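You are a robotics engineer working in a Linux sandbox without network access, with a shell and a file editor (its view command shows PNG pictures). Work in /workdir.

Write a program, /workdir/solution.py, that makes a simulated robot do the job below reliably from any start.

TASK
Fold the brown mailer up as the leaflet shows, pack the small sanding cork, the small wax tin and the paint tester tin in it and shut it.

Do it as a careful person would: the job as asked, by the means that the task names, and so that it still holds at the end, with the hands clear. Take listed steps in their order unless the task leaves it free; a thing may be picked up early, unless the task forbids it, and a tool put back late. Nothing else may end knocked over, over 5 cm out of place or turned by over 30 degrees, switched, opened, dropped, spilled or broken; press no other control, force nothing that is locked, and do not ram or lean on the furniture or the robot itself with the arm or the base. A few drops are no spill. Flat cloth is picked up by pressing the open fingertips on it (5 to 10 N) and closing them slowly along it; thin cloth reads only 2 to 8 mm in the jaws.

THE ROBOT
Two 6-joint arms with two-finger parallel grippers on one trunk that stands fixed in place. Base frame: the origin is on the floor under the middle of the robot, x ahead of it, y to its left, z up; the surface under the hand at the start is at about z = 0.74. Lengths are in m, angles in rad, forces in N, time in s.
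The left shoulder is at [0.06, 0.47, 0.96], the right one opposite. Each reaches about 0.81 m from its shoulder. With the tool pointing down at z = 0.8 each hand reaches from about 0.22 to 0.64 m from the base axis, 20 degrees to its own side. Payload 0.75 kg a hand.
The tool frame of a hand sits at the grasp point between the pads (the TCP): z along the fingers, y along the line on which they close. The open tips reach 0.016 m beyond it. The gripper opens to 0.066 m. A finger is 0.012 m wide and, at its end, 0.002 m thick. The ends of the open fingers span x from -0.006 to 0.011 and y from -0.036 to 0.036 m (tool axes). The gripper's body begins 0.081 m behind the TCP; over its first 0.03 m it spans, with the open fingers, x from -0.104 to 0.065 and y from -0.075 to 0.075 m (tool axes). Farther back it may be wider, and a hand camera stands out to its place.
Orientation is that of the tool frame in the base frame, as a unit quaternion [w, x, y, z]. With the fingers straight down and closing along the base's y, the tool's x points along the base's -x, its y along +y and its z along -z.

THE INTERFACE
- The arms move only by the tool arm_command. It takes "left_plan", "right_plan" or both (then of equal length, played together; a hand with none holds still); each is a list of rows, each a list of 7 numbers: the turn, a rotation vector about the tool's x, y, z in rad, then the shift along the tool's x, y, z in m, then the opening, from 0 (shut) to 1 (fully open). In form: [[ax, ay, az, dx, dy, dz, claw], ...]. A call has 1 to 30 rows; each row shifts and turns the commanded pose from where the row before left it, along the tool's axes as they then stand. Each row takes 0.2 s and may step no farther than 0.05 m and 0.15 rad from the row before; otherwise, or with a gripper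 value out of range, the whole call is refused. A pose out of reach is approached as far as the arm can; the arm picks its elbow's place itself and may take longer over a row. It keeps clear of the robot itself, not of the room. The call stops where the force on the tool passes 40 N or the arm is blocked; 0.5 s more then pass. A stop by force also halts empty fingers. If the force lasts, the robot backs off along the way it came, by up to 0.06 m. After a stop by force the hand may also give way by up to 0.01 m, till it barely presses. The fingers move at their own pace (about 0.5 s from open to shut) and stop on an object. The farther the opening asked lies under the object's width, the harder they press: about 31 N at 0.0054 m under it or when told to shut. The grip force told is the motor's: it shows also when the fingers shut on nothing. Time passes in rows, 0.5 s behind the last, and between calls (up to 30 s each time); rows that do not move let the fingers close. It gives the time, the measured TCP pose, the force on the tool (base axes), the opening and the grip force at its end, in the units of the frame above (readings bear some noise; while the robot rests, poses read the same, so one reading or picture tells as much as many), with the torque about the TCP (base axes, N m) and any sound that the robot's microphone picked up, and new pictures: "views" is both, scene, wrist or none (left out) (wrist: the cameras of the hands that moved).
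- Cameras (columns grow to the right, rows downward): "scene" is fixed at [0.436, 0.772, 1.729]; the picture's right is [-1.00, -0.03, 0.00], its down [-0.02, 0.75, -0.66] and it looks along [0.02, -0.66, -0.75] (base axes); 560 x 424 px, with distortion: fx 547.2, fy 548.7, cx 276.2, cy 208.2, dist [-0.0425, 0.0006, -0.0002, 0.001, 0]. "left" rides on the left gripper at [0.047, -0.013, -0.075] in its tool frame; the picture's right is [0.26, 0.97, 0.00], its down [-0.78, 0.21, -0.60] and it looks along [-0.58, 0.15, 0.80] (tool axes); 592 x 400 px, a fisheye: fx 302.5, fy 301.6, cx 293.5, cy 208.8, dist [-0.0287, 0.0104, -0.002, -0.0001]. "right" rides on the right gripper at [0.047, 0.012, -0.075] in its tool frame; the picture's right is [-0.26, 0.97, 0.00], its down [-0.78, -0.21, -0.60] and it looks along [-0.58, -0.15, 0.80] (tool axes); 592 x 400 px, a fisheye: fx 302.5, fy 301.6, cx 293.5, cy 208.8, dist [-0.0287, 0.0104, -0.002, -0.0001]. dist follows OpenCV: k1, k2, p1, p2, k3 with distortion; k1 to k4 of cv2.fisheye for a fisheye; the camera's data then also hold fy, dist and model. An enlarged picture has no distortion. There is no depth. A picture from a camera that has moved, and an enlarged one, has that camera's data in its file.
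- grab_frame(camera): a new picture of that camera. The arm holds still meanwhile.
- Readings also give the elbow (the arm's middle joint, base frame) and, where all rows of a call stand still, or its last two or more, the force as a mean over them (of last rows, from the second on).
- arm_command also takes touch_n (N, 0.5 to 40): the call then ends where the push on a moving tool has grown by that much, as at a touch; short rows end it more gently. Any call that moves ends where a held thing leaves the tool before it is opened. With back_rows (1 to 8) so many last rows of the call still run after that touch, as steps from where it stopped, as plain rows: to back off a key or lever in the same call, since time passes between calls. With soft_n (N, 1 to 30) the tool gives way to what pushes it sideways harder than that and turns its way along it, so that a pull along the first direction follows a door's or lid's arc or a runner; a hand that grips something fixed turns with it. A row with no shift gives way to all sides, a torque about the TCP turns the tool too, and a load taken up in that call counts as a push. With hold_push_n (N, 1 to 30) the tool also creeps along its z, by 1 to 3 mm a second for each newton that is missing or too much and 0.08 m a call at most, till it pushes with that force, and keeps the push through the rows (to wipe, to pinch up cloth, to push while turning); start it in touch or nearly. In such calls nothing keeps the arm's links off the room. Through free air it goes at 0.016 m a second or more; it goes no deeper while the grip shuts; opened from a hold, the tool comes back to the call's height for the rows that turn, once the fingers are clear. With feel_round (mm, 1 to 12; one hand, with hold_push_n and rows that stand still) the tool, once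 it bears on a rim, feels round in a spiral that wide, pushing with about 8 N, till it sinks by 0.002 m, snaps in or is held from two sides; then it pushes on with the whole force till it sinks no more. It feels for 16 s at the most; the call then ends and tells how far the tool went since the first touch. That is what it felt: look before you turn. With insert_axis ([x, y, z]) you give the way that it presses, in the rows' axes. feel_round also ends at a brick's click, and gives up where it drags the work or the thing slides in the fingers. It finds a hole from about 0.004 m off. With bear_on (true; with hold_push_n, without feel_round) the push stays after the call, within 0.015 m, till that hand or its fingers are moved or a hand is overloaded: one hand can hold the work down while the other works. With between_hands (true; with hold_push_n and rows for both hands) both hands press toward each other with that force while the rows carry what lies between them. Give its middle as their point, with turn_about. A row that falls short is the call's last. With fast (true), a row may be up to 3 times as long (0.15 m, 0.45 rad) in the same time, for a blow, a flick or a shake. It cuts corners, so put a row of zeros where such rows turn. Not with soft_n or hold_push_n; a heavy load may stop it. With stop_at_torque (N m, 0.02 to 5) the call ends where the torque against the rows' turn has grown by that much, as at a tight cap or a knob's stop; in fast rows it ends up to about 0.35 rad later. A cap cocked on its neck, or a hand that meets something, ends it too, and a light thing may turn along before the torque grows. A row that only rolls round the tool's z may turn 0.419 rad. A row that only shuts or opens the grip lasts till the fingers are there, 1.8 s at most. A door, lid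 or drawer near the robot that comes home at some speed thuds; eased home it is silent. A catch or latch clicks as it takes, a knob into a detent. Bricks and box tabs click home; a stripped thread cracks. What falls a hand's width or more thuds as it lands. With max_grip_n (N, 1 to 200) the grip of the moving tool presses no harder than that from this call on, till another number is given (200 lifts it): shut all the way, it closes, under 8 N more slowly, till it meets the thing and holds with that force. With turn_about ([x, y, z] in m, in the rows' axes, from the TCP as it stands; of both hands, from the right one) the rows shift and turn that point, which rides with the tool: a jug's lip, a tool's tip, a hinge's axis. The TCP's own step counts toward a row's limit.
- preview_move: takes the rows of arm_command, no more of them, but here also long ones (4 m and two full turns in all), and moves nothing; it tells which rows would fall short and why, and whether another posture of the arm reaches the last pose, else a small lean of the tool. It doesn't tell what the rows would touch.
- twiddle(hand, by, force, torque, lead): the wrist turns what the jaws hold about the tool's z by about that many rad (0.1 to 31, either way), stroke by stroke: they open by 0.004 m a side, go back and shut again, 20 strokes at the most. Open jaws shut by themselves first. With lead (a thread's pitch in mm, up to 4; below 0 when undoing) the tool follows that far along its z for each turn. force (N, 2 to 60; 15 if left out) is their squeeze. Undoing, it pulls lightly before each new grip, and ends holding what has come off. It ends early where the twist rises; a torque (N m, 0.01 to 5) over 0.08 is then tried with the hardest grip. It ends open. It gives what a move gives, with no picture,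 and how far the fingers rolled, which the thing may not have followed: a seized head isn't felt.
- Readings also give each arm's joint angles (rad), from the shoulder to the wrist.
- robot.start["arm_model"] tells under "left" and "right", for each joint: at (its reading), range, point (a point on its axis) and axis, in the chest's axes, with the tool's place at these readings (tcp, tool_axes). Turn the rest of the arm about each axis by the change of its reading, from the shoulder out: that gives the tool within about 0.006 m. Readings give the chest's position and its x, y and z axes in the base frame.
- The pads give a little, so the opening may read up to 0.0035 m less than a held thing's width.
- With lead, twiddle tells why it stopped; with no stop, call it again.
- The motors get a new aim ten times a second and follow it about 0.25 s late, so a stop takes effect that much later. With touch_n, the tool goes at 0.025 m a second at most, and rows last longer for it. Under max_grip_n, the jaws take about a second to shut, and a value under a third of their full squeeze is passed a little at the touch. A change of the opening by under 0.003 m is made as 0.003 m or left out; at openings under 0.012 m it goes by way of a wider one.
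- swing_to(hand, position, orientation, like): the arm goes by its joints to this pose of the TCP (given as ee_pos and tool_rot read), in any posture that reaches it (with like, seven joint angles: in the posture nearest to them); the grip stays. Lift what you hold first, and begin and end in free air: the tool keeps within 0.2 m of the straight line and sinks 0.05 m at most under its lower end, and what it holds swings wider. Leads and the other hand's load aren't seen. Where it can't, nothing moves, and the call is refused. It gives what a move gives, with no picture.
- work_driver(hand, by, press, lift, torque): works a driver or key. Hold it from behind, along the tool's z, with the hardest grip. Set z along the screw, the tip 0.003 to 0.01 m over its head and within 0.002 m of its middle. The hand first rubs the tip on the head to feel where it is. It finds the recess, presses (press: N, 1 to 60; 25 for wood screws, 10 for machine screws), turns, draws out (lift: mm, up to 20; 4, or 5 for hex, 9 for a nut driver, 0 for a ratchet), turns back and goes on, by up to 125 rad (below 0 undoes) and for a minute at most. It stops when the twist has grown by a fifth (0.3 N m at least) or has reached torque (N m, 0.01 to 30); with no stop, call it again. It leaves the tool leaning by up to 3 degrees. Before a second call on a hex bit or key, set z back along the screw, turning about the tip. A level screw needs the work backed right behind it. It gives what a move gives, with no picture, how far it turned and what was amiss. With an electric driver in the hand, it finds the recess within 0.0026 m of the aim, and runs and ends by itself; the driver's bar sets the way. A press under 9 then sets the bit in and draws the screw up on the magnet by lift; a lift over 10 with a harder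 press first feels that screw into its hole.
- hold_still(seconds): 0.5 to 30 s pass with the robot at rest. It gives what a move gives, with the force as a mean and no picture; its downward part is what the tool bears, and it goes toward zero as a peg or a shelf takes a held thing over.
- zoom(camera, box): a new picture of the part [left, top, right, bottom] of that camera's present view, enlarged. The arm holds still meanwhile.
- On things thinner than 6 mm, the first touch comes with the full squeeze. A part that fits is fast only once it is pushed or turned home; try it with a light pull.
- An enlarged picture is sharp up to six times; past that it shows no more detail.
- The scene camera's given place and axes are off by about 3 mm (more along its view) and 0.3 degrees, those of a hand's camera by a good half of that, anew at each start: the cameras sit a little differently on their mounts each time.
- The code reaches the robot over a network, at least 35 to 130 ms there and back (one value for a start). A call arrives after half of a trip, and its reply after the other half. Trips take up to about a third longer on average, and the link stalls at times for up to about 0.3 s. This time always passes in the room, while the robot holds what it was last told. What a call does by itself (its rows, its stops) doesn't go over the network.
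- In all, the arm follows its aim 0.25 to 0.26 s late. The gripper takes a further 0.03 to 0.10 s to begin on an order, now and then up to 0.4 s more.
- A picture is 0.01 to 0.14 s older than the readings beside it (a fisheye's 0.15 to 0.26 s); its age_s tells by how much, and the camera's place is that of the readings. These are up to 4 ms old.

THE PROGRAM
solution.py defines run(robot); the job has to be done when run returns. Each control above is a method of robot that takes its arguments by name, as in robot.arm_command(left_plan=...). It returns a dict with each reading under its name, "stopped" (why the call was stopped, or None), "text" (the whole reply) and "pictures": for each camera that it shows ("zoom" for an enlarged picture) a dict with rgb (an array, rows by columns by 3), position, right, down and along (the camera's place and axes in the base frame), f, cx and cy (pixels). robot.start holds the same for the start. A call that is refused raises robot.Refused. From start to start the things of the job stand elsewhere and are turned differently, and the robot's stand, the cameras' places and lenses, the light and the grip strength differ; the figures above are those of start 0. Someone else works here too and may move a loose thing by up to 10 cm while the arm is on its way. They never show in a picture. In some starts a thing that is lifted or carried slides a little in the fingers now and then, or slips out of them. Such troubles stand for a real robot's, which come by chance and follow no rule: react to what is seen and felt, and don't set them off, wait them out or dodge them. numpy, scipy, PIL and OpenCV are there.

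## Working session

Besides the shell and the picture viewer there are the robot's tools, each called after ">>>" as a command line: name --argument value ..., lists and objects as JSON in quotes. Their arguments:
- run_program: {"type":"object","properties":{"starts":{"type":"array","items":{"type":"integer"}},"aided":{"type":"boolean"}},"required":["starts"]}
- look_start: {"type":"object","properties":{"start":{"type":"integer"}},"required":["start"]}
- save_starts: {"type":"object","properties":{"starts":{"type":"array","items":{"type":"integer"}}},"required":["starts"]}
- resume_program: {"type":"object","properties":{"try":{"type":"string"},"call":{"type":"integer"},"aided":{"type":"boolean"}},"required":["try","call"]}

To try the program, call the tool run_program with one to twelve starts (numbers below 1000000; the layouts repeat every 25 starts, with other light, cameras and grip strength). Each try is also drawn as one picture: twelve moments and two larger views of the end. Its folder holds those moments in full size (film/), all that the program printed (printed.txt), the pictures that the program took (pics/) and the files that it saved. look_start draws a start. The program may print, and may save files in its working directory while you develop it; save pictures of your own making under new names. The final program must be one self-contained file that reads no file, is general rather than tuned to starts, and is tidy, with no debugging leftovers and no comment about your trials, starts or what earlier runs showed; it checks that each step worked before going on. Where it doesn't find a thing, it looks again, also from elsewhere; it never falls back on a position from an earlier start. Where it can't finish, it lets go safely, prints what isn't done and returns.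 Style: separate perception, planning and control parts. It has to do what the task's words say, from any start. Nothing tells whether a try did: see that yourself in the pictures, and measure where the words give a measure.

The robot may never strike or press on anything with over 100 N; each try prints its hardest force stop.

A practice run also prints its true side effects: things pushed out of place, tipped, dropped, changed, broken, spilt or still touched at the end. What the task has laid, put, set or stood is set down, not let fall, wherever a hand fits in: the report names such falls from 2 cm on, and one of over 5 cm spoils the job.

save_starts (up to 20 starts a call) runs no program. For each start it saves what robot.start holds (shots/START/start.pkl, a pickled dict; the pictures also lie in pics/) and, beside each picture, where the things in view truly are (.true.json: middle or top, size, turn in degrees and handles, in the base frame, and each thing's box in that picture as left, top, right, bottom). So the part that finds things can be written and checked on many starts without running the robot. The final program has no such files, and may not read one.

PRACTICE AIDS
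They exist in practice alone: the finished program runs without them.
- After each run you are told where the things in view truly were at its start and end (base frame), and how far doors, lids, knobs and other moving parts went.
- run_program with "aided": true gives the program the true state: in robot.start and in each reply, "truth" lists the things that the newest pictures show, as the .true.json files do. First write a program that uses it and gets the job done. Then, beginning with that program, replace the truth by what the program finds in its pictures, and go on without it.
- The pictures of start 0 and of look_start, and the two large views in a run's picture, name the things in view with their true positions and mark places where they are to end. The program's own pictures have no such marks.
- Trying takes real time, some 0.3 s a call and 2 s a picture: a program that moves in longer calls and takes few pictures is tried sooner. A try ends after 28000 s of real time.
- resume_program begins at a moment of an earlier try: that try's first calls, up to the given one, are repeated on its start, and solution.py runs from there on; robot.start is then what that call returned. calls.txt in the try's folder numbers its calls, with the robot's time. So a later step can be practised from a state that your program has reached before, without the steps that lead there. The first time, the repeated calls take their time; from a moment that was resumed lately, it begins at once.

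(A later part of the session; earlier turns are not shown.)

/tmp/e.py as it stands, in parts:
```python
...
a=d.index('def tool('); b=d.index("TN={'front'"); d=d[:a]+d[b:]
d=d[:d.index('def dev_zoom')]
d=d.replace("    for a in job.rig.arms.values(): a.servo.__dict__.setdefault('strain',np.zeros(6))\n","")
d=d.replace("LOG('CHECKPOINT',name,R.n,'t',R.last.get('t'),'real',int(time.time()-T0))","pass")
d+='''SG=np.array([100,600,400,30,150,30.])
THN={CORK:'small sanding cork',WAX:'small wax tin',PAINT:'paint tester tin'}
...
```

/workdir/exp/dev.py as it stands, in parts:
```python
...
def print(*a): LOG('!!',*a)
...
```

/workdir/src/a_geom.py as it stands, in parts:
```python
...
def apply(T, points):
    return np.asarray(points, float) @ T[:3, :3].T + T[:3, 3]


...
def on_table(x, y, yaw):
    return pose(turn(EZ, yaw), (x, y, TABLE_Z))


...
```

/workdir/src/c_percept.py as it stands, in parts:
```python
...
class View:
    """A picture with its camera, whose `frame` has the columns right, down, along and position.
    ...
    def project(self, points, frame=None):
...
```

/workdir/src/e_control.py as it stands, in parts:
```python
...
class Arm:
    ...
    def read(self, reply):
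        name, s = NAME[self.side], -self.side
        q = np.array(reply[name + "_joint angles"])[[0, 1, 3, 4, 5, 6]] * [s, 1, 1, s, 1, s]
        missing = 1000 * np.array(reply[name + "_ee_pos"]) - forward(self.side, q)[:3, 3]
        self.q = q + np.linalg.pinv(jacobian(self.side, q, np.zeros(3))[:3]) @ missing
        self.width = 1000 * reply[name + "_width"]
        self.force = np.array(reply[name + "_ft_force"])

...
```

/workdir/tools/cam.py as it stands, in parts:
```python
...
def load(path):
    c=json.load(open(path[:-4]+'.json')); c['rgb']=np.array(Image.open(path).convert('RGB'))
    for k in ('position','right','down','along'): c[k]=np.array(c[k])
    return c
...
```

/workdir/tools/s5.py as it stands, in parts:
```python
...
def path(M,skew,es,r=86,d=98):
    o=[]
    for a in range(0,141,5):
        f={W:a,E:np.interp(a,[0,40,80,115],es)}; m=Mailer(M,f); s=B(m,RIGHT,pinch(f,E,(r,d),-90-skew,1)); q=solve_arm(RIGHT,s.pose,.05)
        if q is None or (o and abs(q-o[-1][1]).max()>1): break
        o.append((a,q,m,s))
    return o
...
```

```bash
cd /workdir && for s in 104 108 111 113 117 122 123; do echo == $s; grep calib runs/057_start$s/log.txt | cut -c1-220; grep -A1 nip_ear runs/057_start$s/log.txt | grep " m \[" | cut -c1-100; done
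```

```text
== 104
calib 12 [  -0.7    0.1    0.2    1.     0.2   -2.7   -0.2    0.     0.1   -0.7    1.4    0.1    0.3    0.1    0.    -1.3    2.1   -1.1    1.7   -2.4   -1.1   -0.    -0.    -0.   -88.6 -102.9   -1.1    0.
calib 24 [ -0.7  -0.2   0.4   1.    0.1  -3.   -0.2  -1.1   1.6  -0.6   0.    2.1   0.3   0.2  -0.   -1.3   2.   -1.1   1.8  -2.    0.1   0.4   0.   -0.  -80.5 -92.9  -0.6 -85.2 -22.3  -3.2] 0.38
    253 r [ 78 103   4] m [-14 -14   2] f [ 1 -1 -4] w62  
    266 r [ 78 103   5] m [-14 -14   2] f [ 2 -2 -5] w62  
    279 r [ 78 103   4] m [ 0 -4  1] f [-2 -3 -5] w62  
    292 r [ 78 103   5] m [-14 -18   3] f [-1  1 -1] w62  
    305 r [ 78 103   2] m [2 0 1] f [-1 -5 -8] w63  box 310 6 741 yaw -93 tilt 0
    318 r [ 78 103   2] m [3 0 2] f [  1  -8 -11] w63 beR=6 box 311 8 741 yaw -92 tilt 0
    372 r [-78 107   3] m [ 0 -3  2] f [-1  3 -6] w62 feR=-0 
    387 r [-78 103   4] m [ -8 -10   2] f [ 0 -2 -5] w62  
    400 r [-78 103   5] m [-13 -15   2] f [ 1 -1 -5] w62  
    413 r [-78 103   5] m [-14 -18   4] f [ 1 -1 -5] w62  
    426 r [-78 103   4] m [-10 -12   3] f [ 1 -3 -5] w62  
    440 r [-78  96  26] m [ 0  4 -4] f [ 0 -5  1] w63 feR=29 
== 108
calib 11 [  0.3   0.1  -0.2  -0.6   2.1  -1.3  -1.5  -2.    3.8   0.1   0.    1.7  -0.1  -0.1   0.5   0.5   0.6   1.    1.3   2.5   2.5  -1.2   1.3   0.  -78.1   0.1   0.5   0.    0.    0. ] 0.26
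== 111
calib 12 [-1.2  0.3 -0.1  4.1 -0.   0.4 -3.1  0.6  5.8  2.   0.   1.9  0.2 -0.2  0.1  0.2 -1.1  1.9  2.4 -2.5  6.4  0.   0.1  0.1 39.4 19.8  0.7  0.   0.   0. ] 0.32
calib 24 [-1.1  0.2  0.   4.1 -0.1  0.6 -3.5 -0.2  5.6  1.6  1.9  0.   0.3 -0.1  0.1  0.2 -1.1  1.9  2.6 -2.6  7.1  0.1  0.1  0.1 42.7 28.8  1.1 21.  38.6  2.8] 0.37
    197 r [ 78 103   4] m [-3 -4  0] f [ 1 -5 -9] w64  
    254 r [-78  91  29] m [-2  0  0] f [ 0 -4 -1] w63 front=0 feR=37 
== 113
calib 12 [ -0.4  -0.1  -0.2  -0.4  -0.8  -0.5   0.4   2.7   3.7  -0.4  -0.   -0.   -0.3  -0.    0.1  -0.3   0.5   1.    3.4  -1.3   2.4  -1.2  -1.7  -0.    0.  -37.7  -2.6   0.    0.    0. ] 0.29
calib 24 [ -0.4  -0.1  -0.2  -0.5  -0.8  -0.5   0.2   2.    5.5  -0.4   0.1   0.   -0.4   0.2   0.1  -0.3   0.5   3.7   0.   -0.2   0.7  -1.1  13.7 -22.    7.1 -57.8  -2.9  22.7 -56.7  -3.1] 0.34
    312 r [ 78 103   4] m [-14 -16   3] f [ 1  0 -4] w62  
    325 r [ 78 103   4] m [-12 -13   2] f [ 1 -2 -4] w62  
    338 r [ 78 103   4] m [-13 -16   2] f [ 1 -1 -6] w62  
    351 r [ 78 103   4] m [-14 -16   3] f [ 2 -2 -5] w62  
    364 r [ 78 103   4] m [-15 -17   3] f [ 1 -1 -4] w62  
    377 r [ 78 103   4] m [-15 -16   2] f [ 1  0 -4] w62  
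== 117
calib 12 [ -1.1   0.1   0.    1.6  -1.2  -1.6  -0.8  -0.2   2.2  -0.2  -0.   -3.2  -0.8  -0.1   0.2   1.2   0.7  -1.6  -0.   -0.4   0.   -1.4   0.1   1.5 -24.7  -0.   -2.1   0.    0.    0. ] 0.25
calib 24 [ -1.1   0.   -0.    1.6  -1.2  -0.1  -3.2  -0.3   3.4  -0.1   8.7 -14.9  -0.8  -0.1   0.2   1.2   0.7  -1.5  -0.4  -0.4   0.   -1.6   1.2   0.1 -23.  -10.7  -2.2   5.7 -27.5  -4.1] 0.25
    230 l [-16  56   8] m [-5  1  0] f [  2  -3 -22] w36  
    252 r [ 78 103   5] m [-3 -9  2] f [-2 -1 -5] w62  
    265 r [ 78 103   5] m [ -8 -14   2] f [-2  0 -3] w62  
    279 r [78 96 27] m [ 1  1 -1] f [-2 -3  3] w63 beR=33 
    325 l [-16  56   8] m [-3  4  0] f [  5  -6 -20] w36  
== 122
calib 11 [-1.3  0.1 -0.   2.3 -1.8 -0.7  0.8 -2.1  2.2  0.2  0.3  0.1 -1.  -0.4  0.4  1.6  0.5 -0.1 -0.1  0.4  4.   1.3  2.5  0.  -0.2 -0.  -4.9  0.   0.   0. ] 0.28
calib 23 [ -1.4   0.1  -0.1   2.3  -1.9  -0.8   0.3  -2.9   4.4   0.5   0.1   0.   -1.2  -0.4   0.5   1.6   0.5  -0.3   0.6   0.8   2.3   1.    1.5  -0.  -17.1 -24.   -4.8  20.8 -28.9  -4.1] 0.29
    259 r [ 78 107   3] m [ 1 -2  4] f [ 0  0 -9] w62  
    272 r [ 78 107   3] m [ 0 -2  4] f [  1  -1 -11] w62  
    285 r [ 78 107   3] m [ 2 -3  4] f [-1  2 -8] w62  
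    298 r [ 78 107   3] m [ 0 -1  4] f [  1  -1 -10] w62  
    311 r [ 78 107   3] m [-1  0  4] f [  2  -1 -10] w62  
    324 r [ 78 107   3] m [ 2 -2  4] f [  0   0 -10] w62  
== 123
calib 9 [-0.1  0.1 -0.  -0.   0.1  2.  -1.7 -0.8  3.  -1.3  0.1  1.2 -0.5 -0.1  0.1  1.1  0.3 -1.1  0.1  0.3  0.2 -2.1  1.3  0.  26.8 -0.  -2.3  0.   0.   0. ] 0.22
```

```bash
cd /workdir && python3 - <<'E'
import json,glob,pickle,numpy as np
for s in range(25):
    t=json.load(open(f'shots/{s}/pics/000_scene.true.json'))
    t=t if isinstance(t,list) else t.get('things',t)
    m=[x for x in t if x['name']=='brown mailer'][0]
    st=pickle.load(open(f'shots/{s}/start.pkl','rb'))
    o=[(x['name'][6:9],x['size']) for x in t if x['name'] in('small sanding cork','small wax tin','paint tester tin')]
    print(s,m['centre'],m['size'],m['yaw'],st['chest position'],np.round(st['chest axes'][0],4),o)
print(m); print(st['arm_model']['left'])
E
```

```text
0 [0.346, -0.193, 0.741] [0.176, 0.108, 0.003] -85.0 [0.0001, -0.0, 0.96] [1.e+00 4.e-04 0.e+00] [('san', [0.044, 0.068, 0.019]), ('wax', [0.05, 0.05, 0.02]), ('tes', [0.044, 0.044, 0.026])]
1 [0.375, -0.088, 0.742] [0.176, 0.108, 0.003] -144.0 [0.0002, -0.0001, 0.9598] [1. 0. 0.] [('san', [0.044, 0.068, 0.019]), ('wax', [0.05, 0.05, 0.02]), ('tes', [0.044, 0.044, 0.026])]
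2 [0.301, -0.124, 0.741] [0.176, 0.108, 0.003] -65.0 [-0.0001, -0.0001, 0.9599] [1.e+00 4.e-04 0.e+00] [('san', [0.044, 0.068, 0.019]), ('wax', [0.05, 0.05, 0.02]), ('tes', [0.044, 0.044, 0.026])]
3 [0.398, -0.101, 0.741] [0.176, 0.108, 0.003] -116.0 [0.0, 0.0, 0.9601] [1. 0. 0.] [('san', [0.044, 0.068, 0.019]), ('wax', [0.05, 0.05, 0.02]), ('tes', [0.044, 0.044, 0.026])]
4 [0.493, -0.242, 0.741] [0.176, 0.108, 0.003] -123.0 [-0.0001, -0.0002, 0.9601] [1.e+00 4.e-04 0.e+00] [('san', [0.044, 0.068, 0.019]), ('wax', [0.05, 0.05, 0.02]), ('tes', [0.044, 0.044, 0.026])]
5 [0.327, -0.082, 0.741] [0.176, 0.108, 0.003] -101.0 [-0.0, -0.0001, 0.9601] [1. 0. 0.] [('san', [0.044, 0.068, 0.019]), ('wax', [0.05, 0.05, 0.02]), ('tes', [0.044, 0.044, 0.026])]
6 [0.355, -0.141, 0.742] [0.176, 0.108, 0.003] -100.0 [0.0002, 0.0002, 0.9601] [1.e+00 4.e-04 0.e+00] [('san', [0.044, 0.068, 0.019]), ('wax', [0.05, 0.05, 0.02]), ('tes', [0.044, 0.044, 0.026])]
7 [0.406, -0.163, 0.741] [0.176, 0.108, 0.003] -101.0 [0.0, -0.0, 0.9601] [1. 0. 0.] [('san', [0.044, 0.068, 0.019]), ('wax', [0.05, 0.05, 0.02]), ('tes', [0.044, 0.044, 0.026])]
8 [0.234, -0.098, 0.741] [0.176, 0.108, 0.003] -89.0 [0.0001, 0.0, 0.9601] [1. 0. 0.] [('san', [0.044, 0.068, 0.019]), ('wax', [0.05, 0.05, 0.02]), ('tes', [0.044, 0.044, 0.026])]
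9 [0.33, -0.315, 0.742] [0.176, 0.108, 0.003] -67.0 [0.0001, -0.0002, 0.9601] [1. 0. 0.] [('san', [0.044, 0.068, 0.019]), ('wax', [0.05, 0.05, 0.02]), ('tes', [0.044, 0.044, 0.026])]
10 [0.355, -0.033, 0.741] [0.176, 0.108, 0.003] -123.0 [0.0001, 0.0001, 0.9599] [1.e+00 4.e-04 0.e+00] [('san', [0.044, 0.068, 0.019]), ('wax', [0.05, 0.05, 0.02]), ('tes', [0.044, 0.044, 0.026])]
11 [0.326, -0.136, 0.741] [0.176, 0.108, 0.003] -72.0 [0.0001, 0.0, 0.9601] [1. 0. 0.] [('san', [0.044, 0.068, 0.019]), ('wax', [0.05, 0.05, 0.02]), ('tes', [0.044, 0.044, 0.026])]
12 [0.306, -0.081, 0.741] [0.176, 0.108, 0.003] -89.0 [0.0001, -0.0001, 0.9599] [1. 0. 0.] [('san', [0.044, 0.068, 0.019]), ('wax', [0.05, 0.05, 0.02]), ('tes', [0.044, 0.044, 0.026])]
13 [0.339, -0.198, 0.741] [0.176, 0.108, 0.003] -111.0 [0.0002, -0.0, 0.9601] [1.e+00 4.e-04 0.e+00] [('san', [0.044, 0.068, 0.019]), ('wax', [0.05, 0.05, 0.02]), ('tes', [0.044, 0.044, 0.026])]
14 [0.382, -0.235, 0.741] [0.176, 0.108, 0.003] -105.0 [0.0001, 0.0, 0.96] [1.e+00 4.e-04 0.e+00] [('san', [0.044, 0.068, 0.019]), ('wax', [0.05, 0.05, 0.02]), ('tes', [0.044, 0.044, 0.026])]
15 [0.259, -0.007, 0.741] [0.176, 0.108, 0.003] -102.0 [-0.0001, 0.0001, 0.9599] [1. 0. 0.] [('san', [0.044, 0.068, 0.019]), ('wax', [0.05, 0.05, 0.02]), ('tes', [0.044, 0.044, 0.026])]
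16 [0.372, 0.006, 0.742] [0.176, 0.108, 0.003] -123.0 [-0.0002, -0.0001, 0.9602] [1. 0. 0.] [('san', [0.044, 0.068, 0.019]), ('wax', [0.05, 0.05, 0.02]), ('tes', [0.044, 0.044, 0.026])]
17 [0.343, -0.159, 0.741] [0.176, 0.108, 0.003] -60.0 [0.0002, -0.0, 0.9599] [1. 0. 0.] [('san', [0.044, 0.068, 0.019]), ('wax', [0.05, 0.05, 0.02]), ('tes', [0.044, 0.044, 0.026])]
18 [0.391, -0.201, 0.741] [0.176, 0.108, 0.003] -114.0 [-0.0001, -0.0001, 0.9598] [1.e+00 4.e-04 0.e+00] [('san', [0.044, 0.068, 0.019]), ('wax', [0.05, 0.05, 0.02]), ('tes', [0.044, 0.044, 0.026])]
19 [0.297, -0.059, 0.741] [0.176, 0.108, 0.003] -90.0 [-0.0001, 0.0, 0.9601] [1. 0. 0.] [('san', [0.044, 0.068, 0.019]), ('wax', [0.05, 0.05, 0.02]), ('tes', [0.044, 0.044, 0.026])]
20 [0.399, -0.178, 0.741] [0.176, 0.108, 0.003] -128.0 [0.0001, -0.0001, 0.96] [1. 0. 0.] [('san', [0.044, 0.068, 0.019]), ('wax', [0.05, 0.05, 0.02]), ('tes', [0.044, 0.044, 0.026])]
21 [0.415, -0.153, 0.742] [0.176, 0.108, 0.003] -175.0 [0.0002, 0.0, 0.9599] [1. 0. 0.] [('san', [0.044, 0.068, 0.019]), ('wax', [0.05, 0.05, 0.02]), ('tes', [0.044, 0.044, 0.026])]
22 [0.339, -0.079, 0.742] [0.176, 0.108, 0.003] -51.0 [-0.0001, -0.0001, 0.9602] [1.e+00 4.e-04 0.e+00] [('san', [0.044, 0.068, 0.019]), ('wax', [0.05, 0.05, 0.02]), ('tes', [0.044, 0.044, 0.026])]
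23 [0.448, -0.099, 0.742] [0.176, 0.108, 0.003] 132.0 [-0.0001, 0.0001, 0.9599] [1. 0. 0.] [('san', [0.044, 0.068, 0.019]), ('wax', [0.05, 0.05, 0.02]), ('tes', [0.044, 0.044, 0.026])]
24 [0.424, -0.118, 0.742] [0.176, 0.108, 0.003] 178.0 [0.0002, -0.0, 0.9599] [1. 0. 0.] [('san', [0.044, 0.068, 0.019]), ('wax', [0.05, 0.05, 0.02]), ('tes', [0.044, 0.044, 0.026])]
{'name': 'brown mailer', 'centre': [0.424, -0.118, 0.742], 'size': [0.176, 0.108, 0.003], 'yaw': 178.0, 'tilt': 0, 'foot_top_z': [0.74, 0.743], 'box': [237, 220, 321, 271]}
{'at': [0.75485, 0.3159, 0.0, 1.41756, 0.00262, 1.42628, 0.75136], 'range': [[-3.05433, 3.05433], [-1.81514, 1.22173], [0.0, 0.0], [0.03491, 3.10669], [-3.05433, 3.05433], [-1.8326, 2.19911], [-3.05433, 3.05433]], 'point': [[0.06, 0.47, -0.048], [0.06, 0.47, 0.0], [0.06, 0.47, 0.0], [0.1691, 0.3674, 0.2667], [0.3128, 0.2321, 0.2343], [0.3847, 0.1645, 0.2181], [0.3832, 0.1656, 0.1134]], 'axis': [[0.0, 0.0, -1.0], [0.6852, 0.7283, 0.0], [0.0, 0.0, 0.0], [0.6852, 0.7283, 0.0], [-0.7187, 0.6762, 0.1618], [0.6849, 0.7286, -0.0025], [0.0149, -0.0105, 0.9998]], 'slides': [False, False, False, False, False, False, False], 'tcp': [0.3818, 0.1666, 0.0184], 'tool_axes': [[-0.9999, 0.0023, 0.0142], [0.0024, 0.9999, 0.0105], [-0.0141, 0.0105, -0.9998]]}
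```

```bash
cd /workdir && ls runs/057_start117/rec_* | tr '\n' ' ' | sed 's/runs.057_start117.//g'; cat > tools/rec.py <<'E'
import pickle,glob,sys,numpy as np,cv2
def load_src(upto='f'):
    g={}
    for f in sorted(glob.glob('/workdir/src/*.py')):
        if f.split('/')[-1][0]<=upto: exec(compile(open(f).read(),f,'exec'),g)
    return g
def load(g,path):
    r=pickle.load(open(path,'rb')); V=[]
    for d in r['views']:
        v=g['View'].__new__(g['View']); v.__dict__.update(d); v.rgb=cv2.imdecode(np.frombuffer(d['rgb'],np.uint8),1); V.append(v)
    r['views']=V; r['path']=path; return r
def montage(ims,cols,w=592,h=400,out='/workdir/view/a.png'):
    ims=[cv2.resize(np.ascontiguousarray(i if i.ndim==3 else np.dstack([i]*3)),(w,h),interpolation=cv2.INTER_AREA) for i in ims]
    while len(ims)%cols: ims.append(np.zeros_like(ims[0]))
    cv2.imwrite(out,np.vstack([np.hstack(ims[i:i+cols]) for i in range(0,len(ims),cols)])[...,::-1])
E
python3 - <<'E'
import sys; sys.path.insert(0,'/workdir/tools')
from rec import *
g=load_src()
r=load(g,sorted(glob.glob('/workdir/runs/057_start104/rec_*cal.pkl'))[1])
print([(v.side,v.rgb.shape) for v in r['views']])
montage([v.rgb for v in r['views']][:12],4,444,300)
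E
```

```text
rec_0006_blank.pkl rec_0045_cal.pkl rec_0051_fit.pkl rec_0053_thing.pkl rec_0057_bare.pkl rec_0060_thing.pkl rec_0068_thing.pkl rec_0071_bare.pkl rec_0074_thing.pkl rec_0082_thing.pkl rec_0085_bare.pkl rec_0088_thing.pkl rec_0096_thing.pkl rec_0117_fit.pkl rec_0138_fit.pkl rec_0159_fit.pkl rec_0180_fit.pkl rec_0220_cal.pkl rec_0226_fit.pkl rec_0234_fit.pkl rec_0247_fit.pkl rec_0260_fit.pkl rec_0273_fit.pkl rec_0286_fit.pkl rec_0298_fit.pkl rec_0306_fit.pkl rec_0321_fit.pkl rec_0329_fit.pkl rec_0342_fit.pkl rec_0354_fit.pkl rec_0362_fit.pkl rec_0375_fit.pkl rec_0383_fit.pkl rec_0396_fit.pkl rec_0409_fit.pkl rec_0421_fit.pkl rec_0433_fit.pkl rec_0441_fit.pkl rec_0449_fit.pkl rec_0462_fit.pkl rec_0475_fit.pkl rec_0487_fit.pkl rec_0497_fit.pkl rec_0505_fit.pkl rec_0515_fit.pkl rec_0523_fit.pkl rec_0533_fit.pkl rec_0541_fit.pkl rec_0551_fit.pkl [(1, (400, 592, 3)), (-1, (400, 592, 3)), (None, (420, 560, 3)), (1, (400, 592, 3)), (1, (400, 592, 3)), (1, (400, 592, 3)), (1, (400, 592, 3)), (1, (400, 592, 3)), (-1, (400, 592, 3)), (-1, (400, 592, 3)), (-1, (400, 592, 3)), (-1, (400, 592, 3)), (-1, (400, 592, 3))]
```

View /workdir/view/a.png

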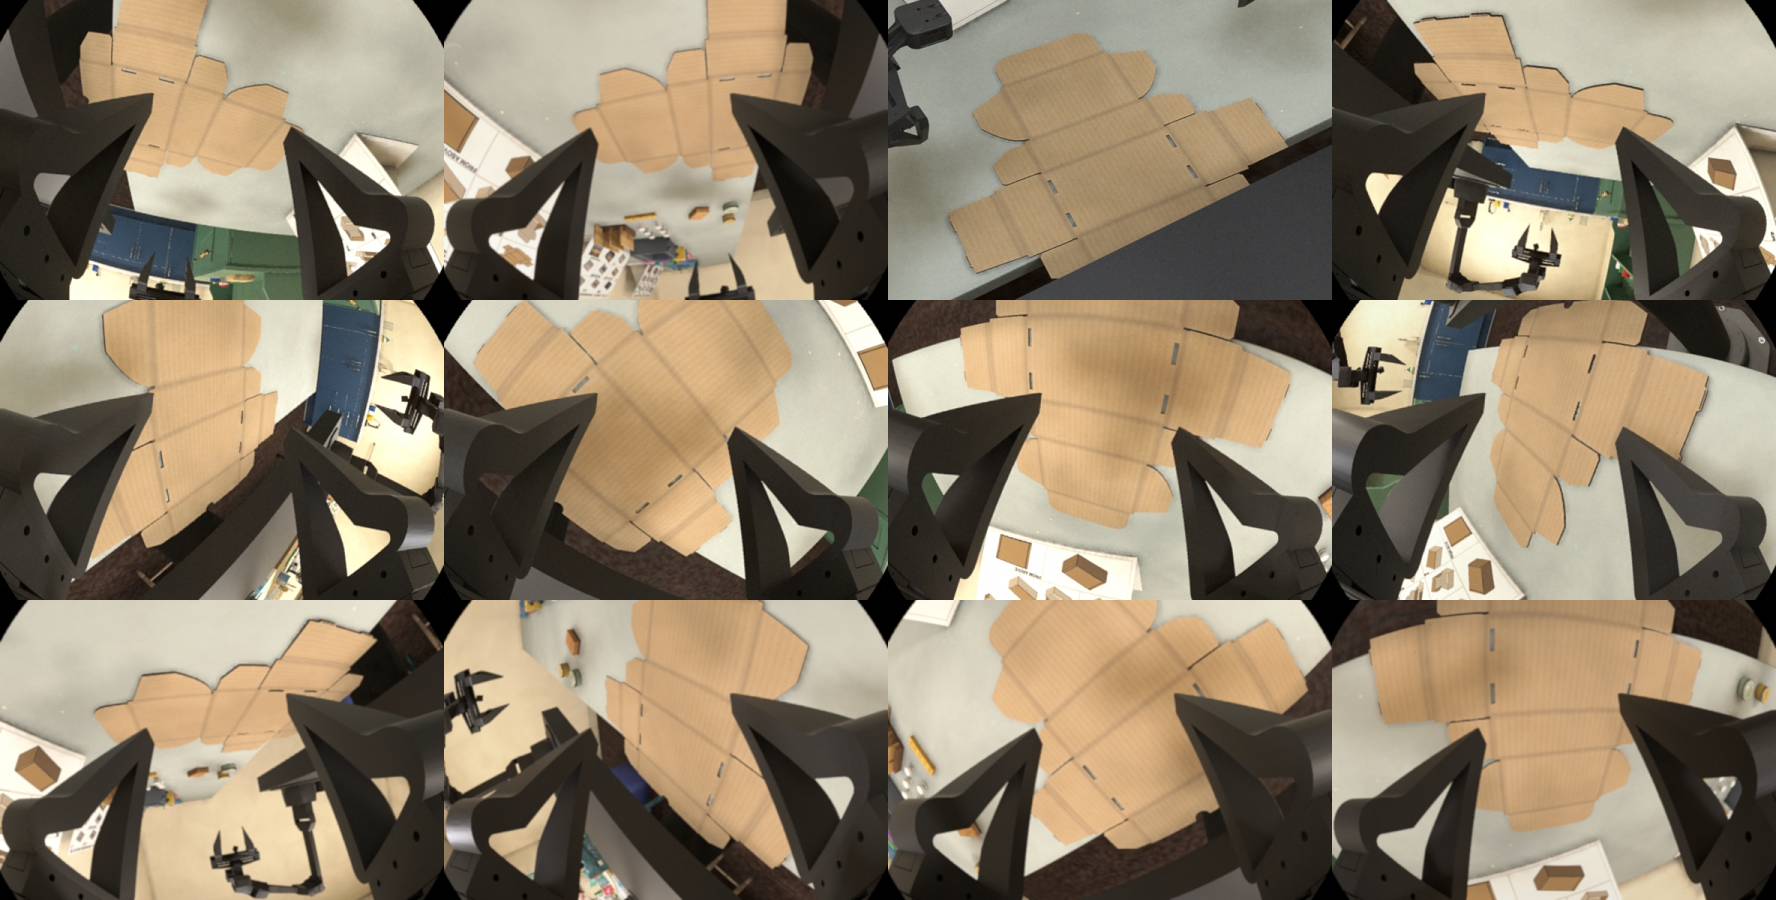

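```bash
cd /workdir && python3 - <<'E'
import sys; sys.path.insert(0,'/workdir/tools')
from rec import *
g=load_src()
ims=[]
for n in ('0286','0375','0551'):
    r=load(g,f'/workdir/runs/057_start117/rec_{n}_fit.pkl'); ims+=[v.rgb for v in r['views']]
    print({k:round(v) for k,v in r['folds'].items() if abs(v)>1},r['holds'])
montage(ims,3)
E
```

```text
{('back ear', -1): 11} {1: 'floor_hold'}
{'front': 84, 'back': 78, ('front ear', 1): -1, ('front ear', -1): -2} {}
{'front': 76, 'back': 67, ('front ear', 1): 65, ('back ear', 1): 94, ('front ear', -1): 94, ('back ear', -1): 94, ('top', -1): 1} {}
```

View /workdir/view/a.png

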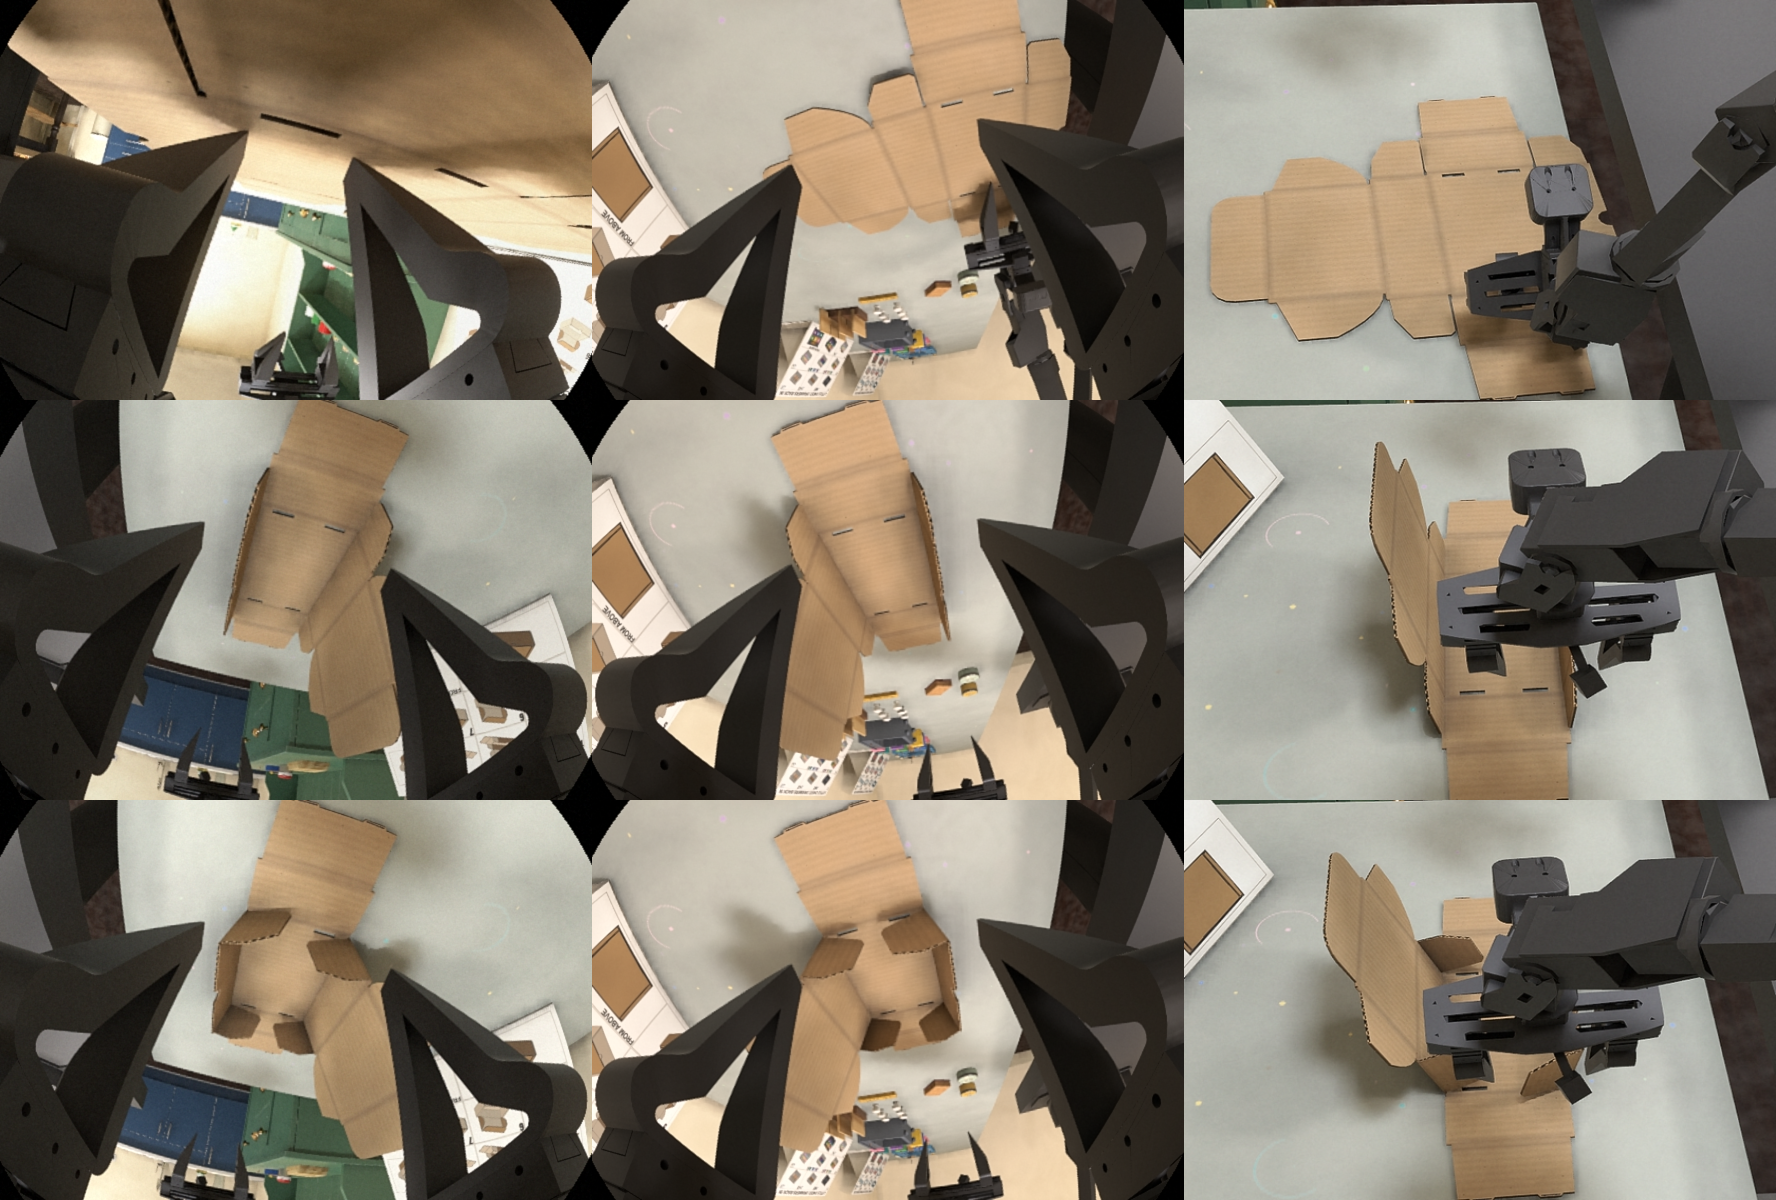

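```bash
cd /workdir; python3 - <<'E'
import sys; sys.path.insert(0,'/workdir/tools')
from rec import *
import json
g=load_src(); globals().update(g)
np.set_printoptions(precision=2,suppress=True,linewidth=200)
def st(v,P):
    p=v.project(P).round().astype(int); ok=(p>=0).all(1)&(p<v.rgb.shape[1::-1]).all(1); c=v.rgb[p[ok,1],p[ok,0]].astype(float); c=c[c.sum(1)>300]
    if len(c)<3: return '   -   '
    c=np.median(c,0); return '%3d,%3d,%3d %.2f %.2f'%(*c,(c[0]-c[2])/c[0],(c[0]-c[1])/c[0])
card=np.array([(u,v,0) for u in range(-40,220,20) for v in range(-60,61,20)]); tab=np.array([(u,v,0) for u in range(80,220,20) for v in (-200,-180,180,200)])
for s in range(25):
    t=json.load(open(f'shots/{s}/pics/000_scene.true.json')); t=t if isinstance(t,list) else t.get('things',t)
    m=[x for x in t if x['name']=='brown mailer'][0]; F=on_table(m['centre'][0]*1000,m['centre'][1]*1000,m['yaw']+90)
    S=pickle.load(open(f'shots/{s}/start.pkl','rb'))
    print(s,' | '.join(st(View(S['pictures'][c]),apply(F,P)) for c in('scene','right') for P in (card,tab)))
E
```

```text
0 202,169,131 0.35 0.16 | 184,185,175 0.05 -0.01 | 212,183,146 0.31 0.13 | 192,197,190 0.01 -0.02
1 202,169,120 0.41 0.16 | 195,195,173 0.11 0.00 | 249,212,156 0.37 0.15 | 241,235,209 0.13 0.02
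2 179,153,114 0.36 0.15 | 167,169,155 0.07 -0.01 | 214,181,134 0.37 0.15 | 204,205,181 0.11 -0.01
3 179,150,110 0.39 0.16 | 158,154,138 0.13 0.03 | 195,170,130 0.33 0.13 | 173,179,164 0.05 -0.04
4 185,155,118 0.36 0.16 | 176,178,167 0.05 -0.01 | 206,177,140 0.32 0.14 | 198,203,196 0.01 -0.03
5 154,129, 97 0.37 0.16 | 143,138,130 0.09 0.03 | 202,175,138 0.32 0.13 | 169,171,158 0.07 -0.01
6 191,163,127 0.34 0.15 | 177,180,172 0.03 -0.02 | 233,194,147 0.37 0.17 | 233,232,215 0.08 0.00
7 189,166,128 0.32 0.12 | 178,188,180 -0.01 -0.06 | 195,175,139 0.29 0.10 | 175,187,181 -0.03 -0.07
8 151,130, 95 0.37 0.14 | 143,142,129 0.10 0.01 | 228,184,133 0.42 0.19 | 214,199,178 0.17 0.07
9 183,165,132 0.28 0.10 | 166,180,176 -0.06 -0.09 | 206,183,145 0.30 0.11 | 191,200,193 -0.01 -0.05
10 185,157,118 0.36 0.15 | 182,185,173 0.05 -0.02 | 212,175,128 0.40 0.17 | 208,206,184 0.12 0.01
11 217,174,128 0.41 0.20 | 194,187,169 0.13 0.03 | 225,196,151 0.33 0.13 | 198,206,190 0.04 -0.04
12 193,160,115 0.40 0.17 | 178,174,152 0.15 0.02 | 178,144,104 0.42 0.19 | 166,159,140 0.16 0.04
13 177,162,129 0.27 0.08 | 147,160,156 -0.06 -0.09 | 208,182,144 0.31 0.12 | 173,179,168 0.03 -0.03
14 203,169,123 0.39 0.17 | 189,181,161 0.15 0.04 | 244,206,151 0.38 0.16 | 212,208,182 0.14 0.02
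15 169,147,111 0.34 0.13 | 158,163,152 0.04 -0.03 | 183,161,122 0.33 0.12 | 167,174,161 0.04 -0.04
16 173,143,102 0.41 0.17 | 164,163,147 0.11 0.01 | 233,199,158 0.32 0.15 | 210,210,197 0.06 0.00
17 255,239,186 0.27 0.06 | 255,255,255 0.00 0.00 | 254,234,186 0.27 0.08 | 248,255,253 -0.02 -0.03
18 163,140,104 0.36 0.14 | 140,145,134 0.04 -0.04 | 217,187,145 0.33 0.14 | 185,188,174 0.06 -0.02
19 165,132, 94 0.43 0.20 | 169,165,149 0.12 0.02 | 225,172,122 0.46 0.24 | 221,200,174 0.21 0.09
20 165,138,102 0.38 0.16 | 159,161,150 0.06 -0.01 | 175,141,102 0.42 0.19 | 173,169,153 0.12 0.02
21 181,139,100 0.45 0.23 | 183,173,158 0.14 0.05 | 220,188,145 0.34 0.14 | 222,232,222 0.00 -0.05
22 192,168,132 0.31 0.12 | 167,173,166 0.01 -0.04 | 196,172,136 0.31 0.12 | 178,186,179 -0.01 -0.04
23 189,155,107 0.43 0.18 | 182,178,155 0.15 0.02 | 210,172,125 0.40 0.18 | 199,195,173 0.13 0.02
24 199,166,120 0.40 0.17 | 184,186,171 0.07 -0.01 | 181,153,115 0.36 0.15 | 162,165,154 0.05 -0.02
```

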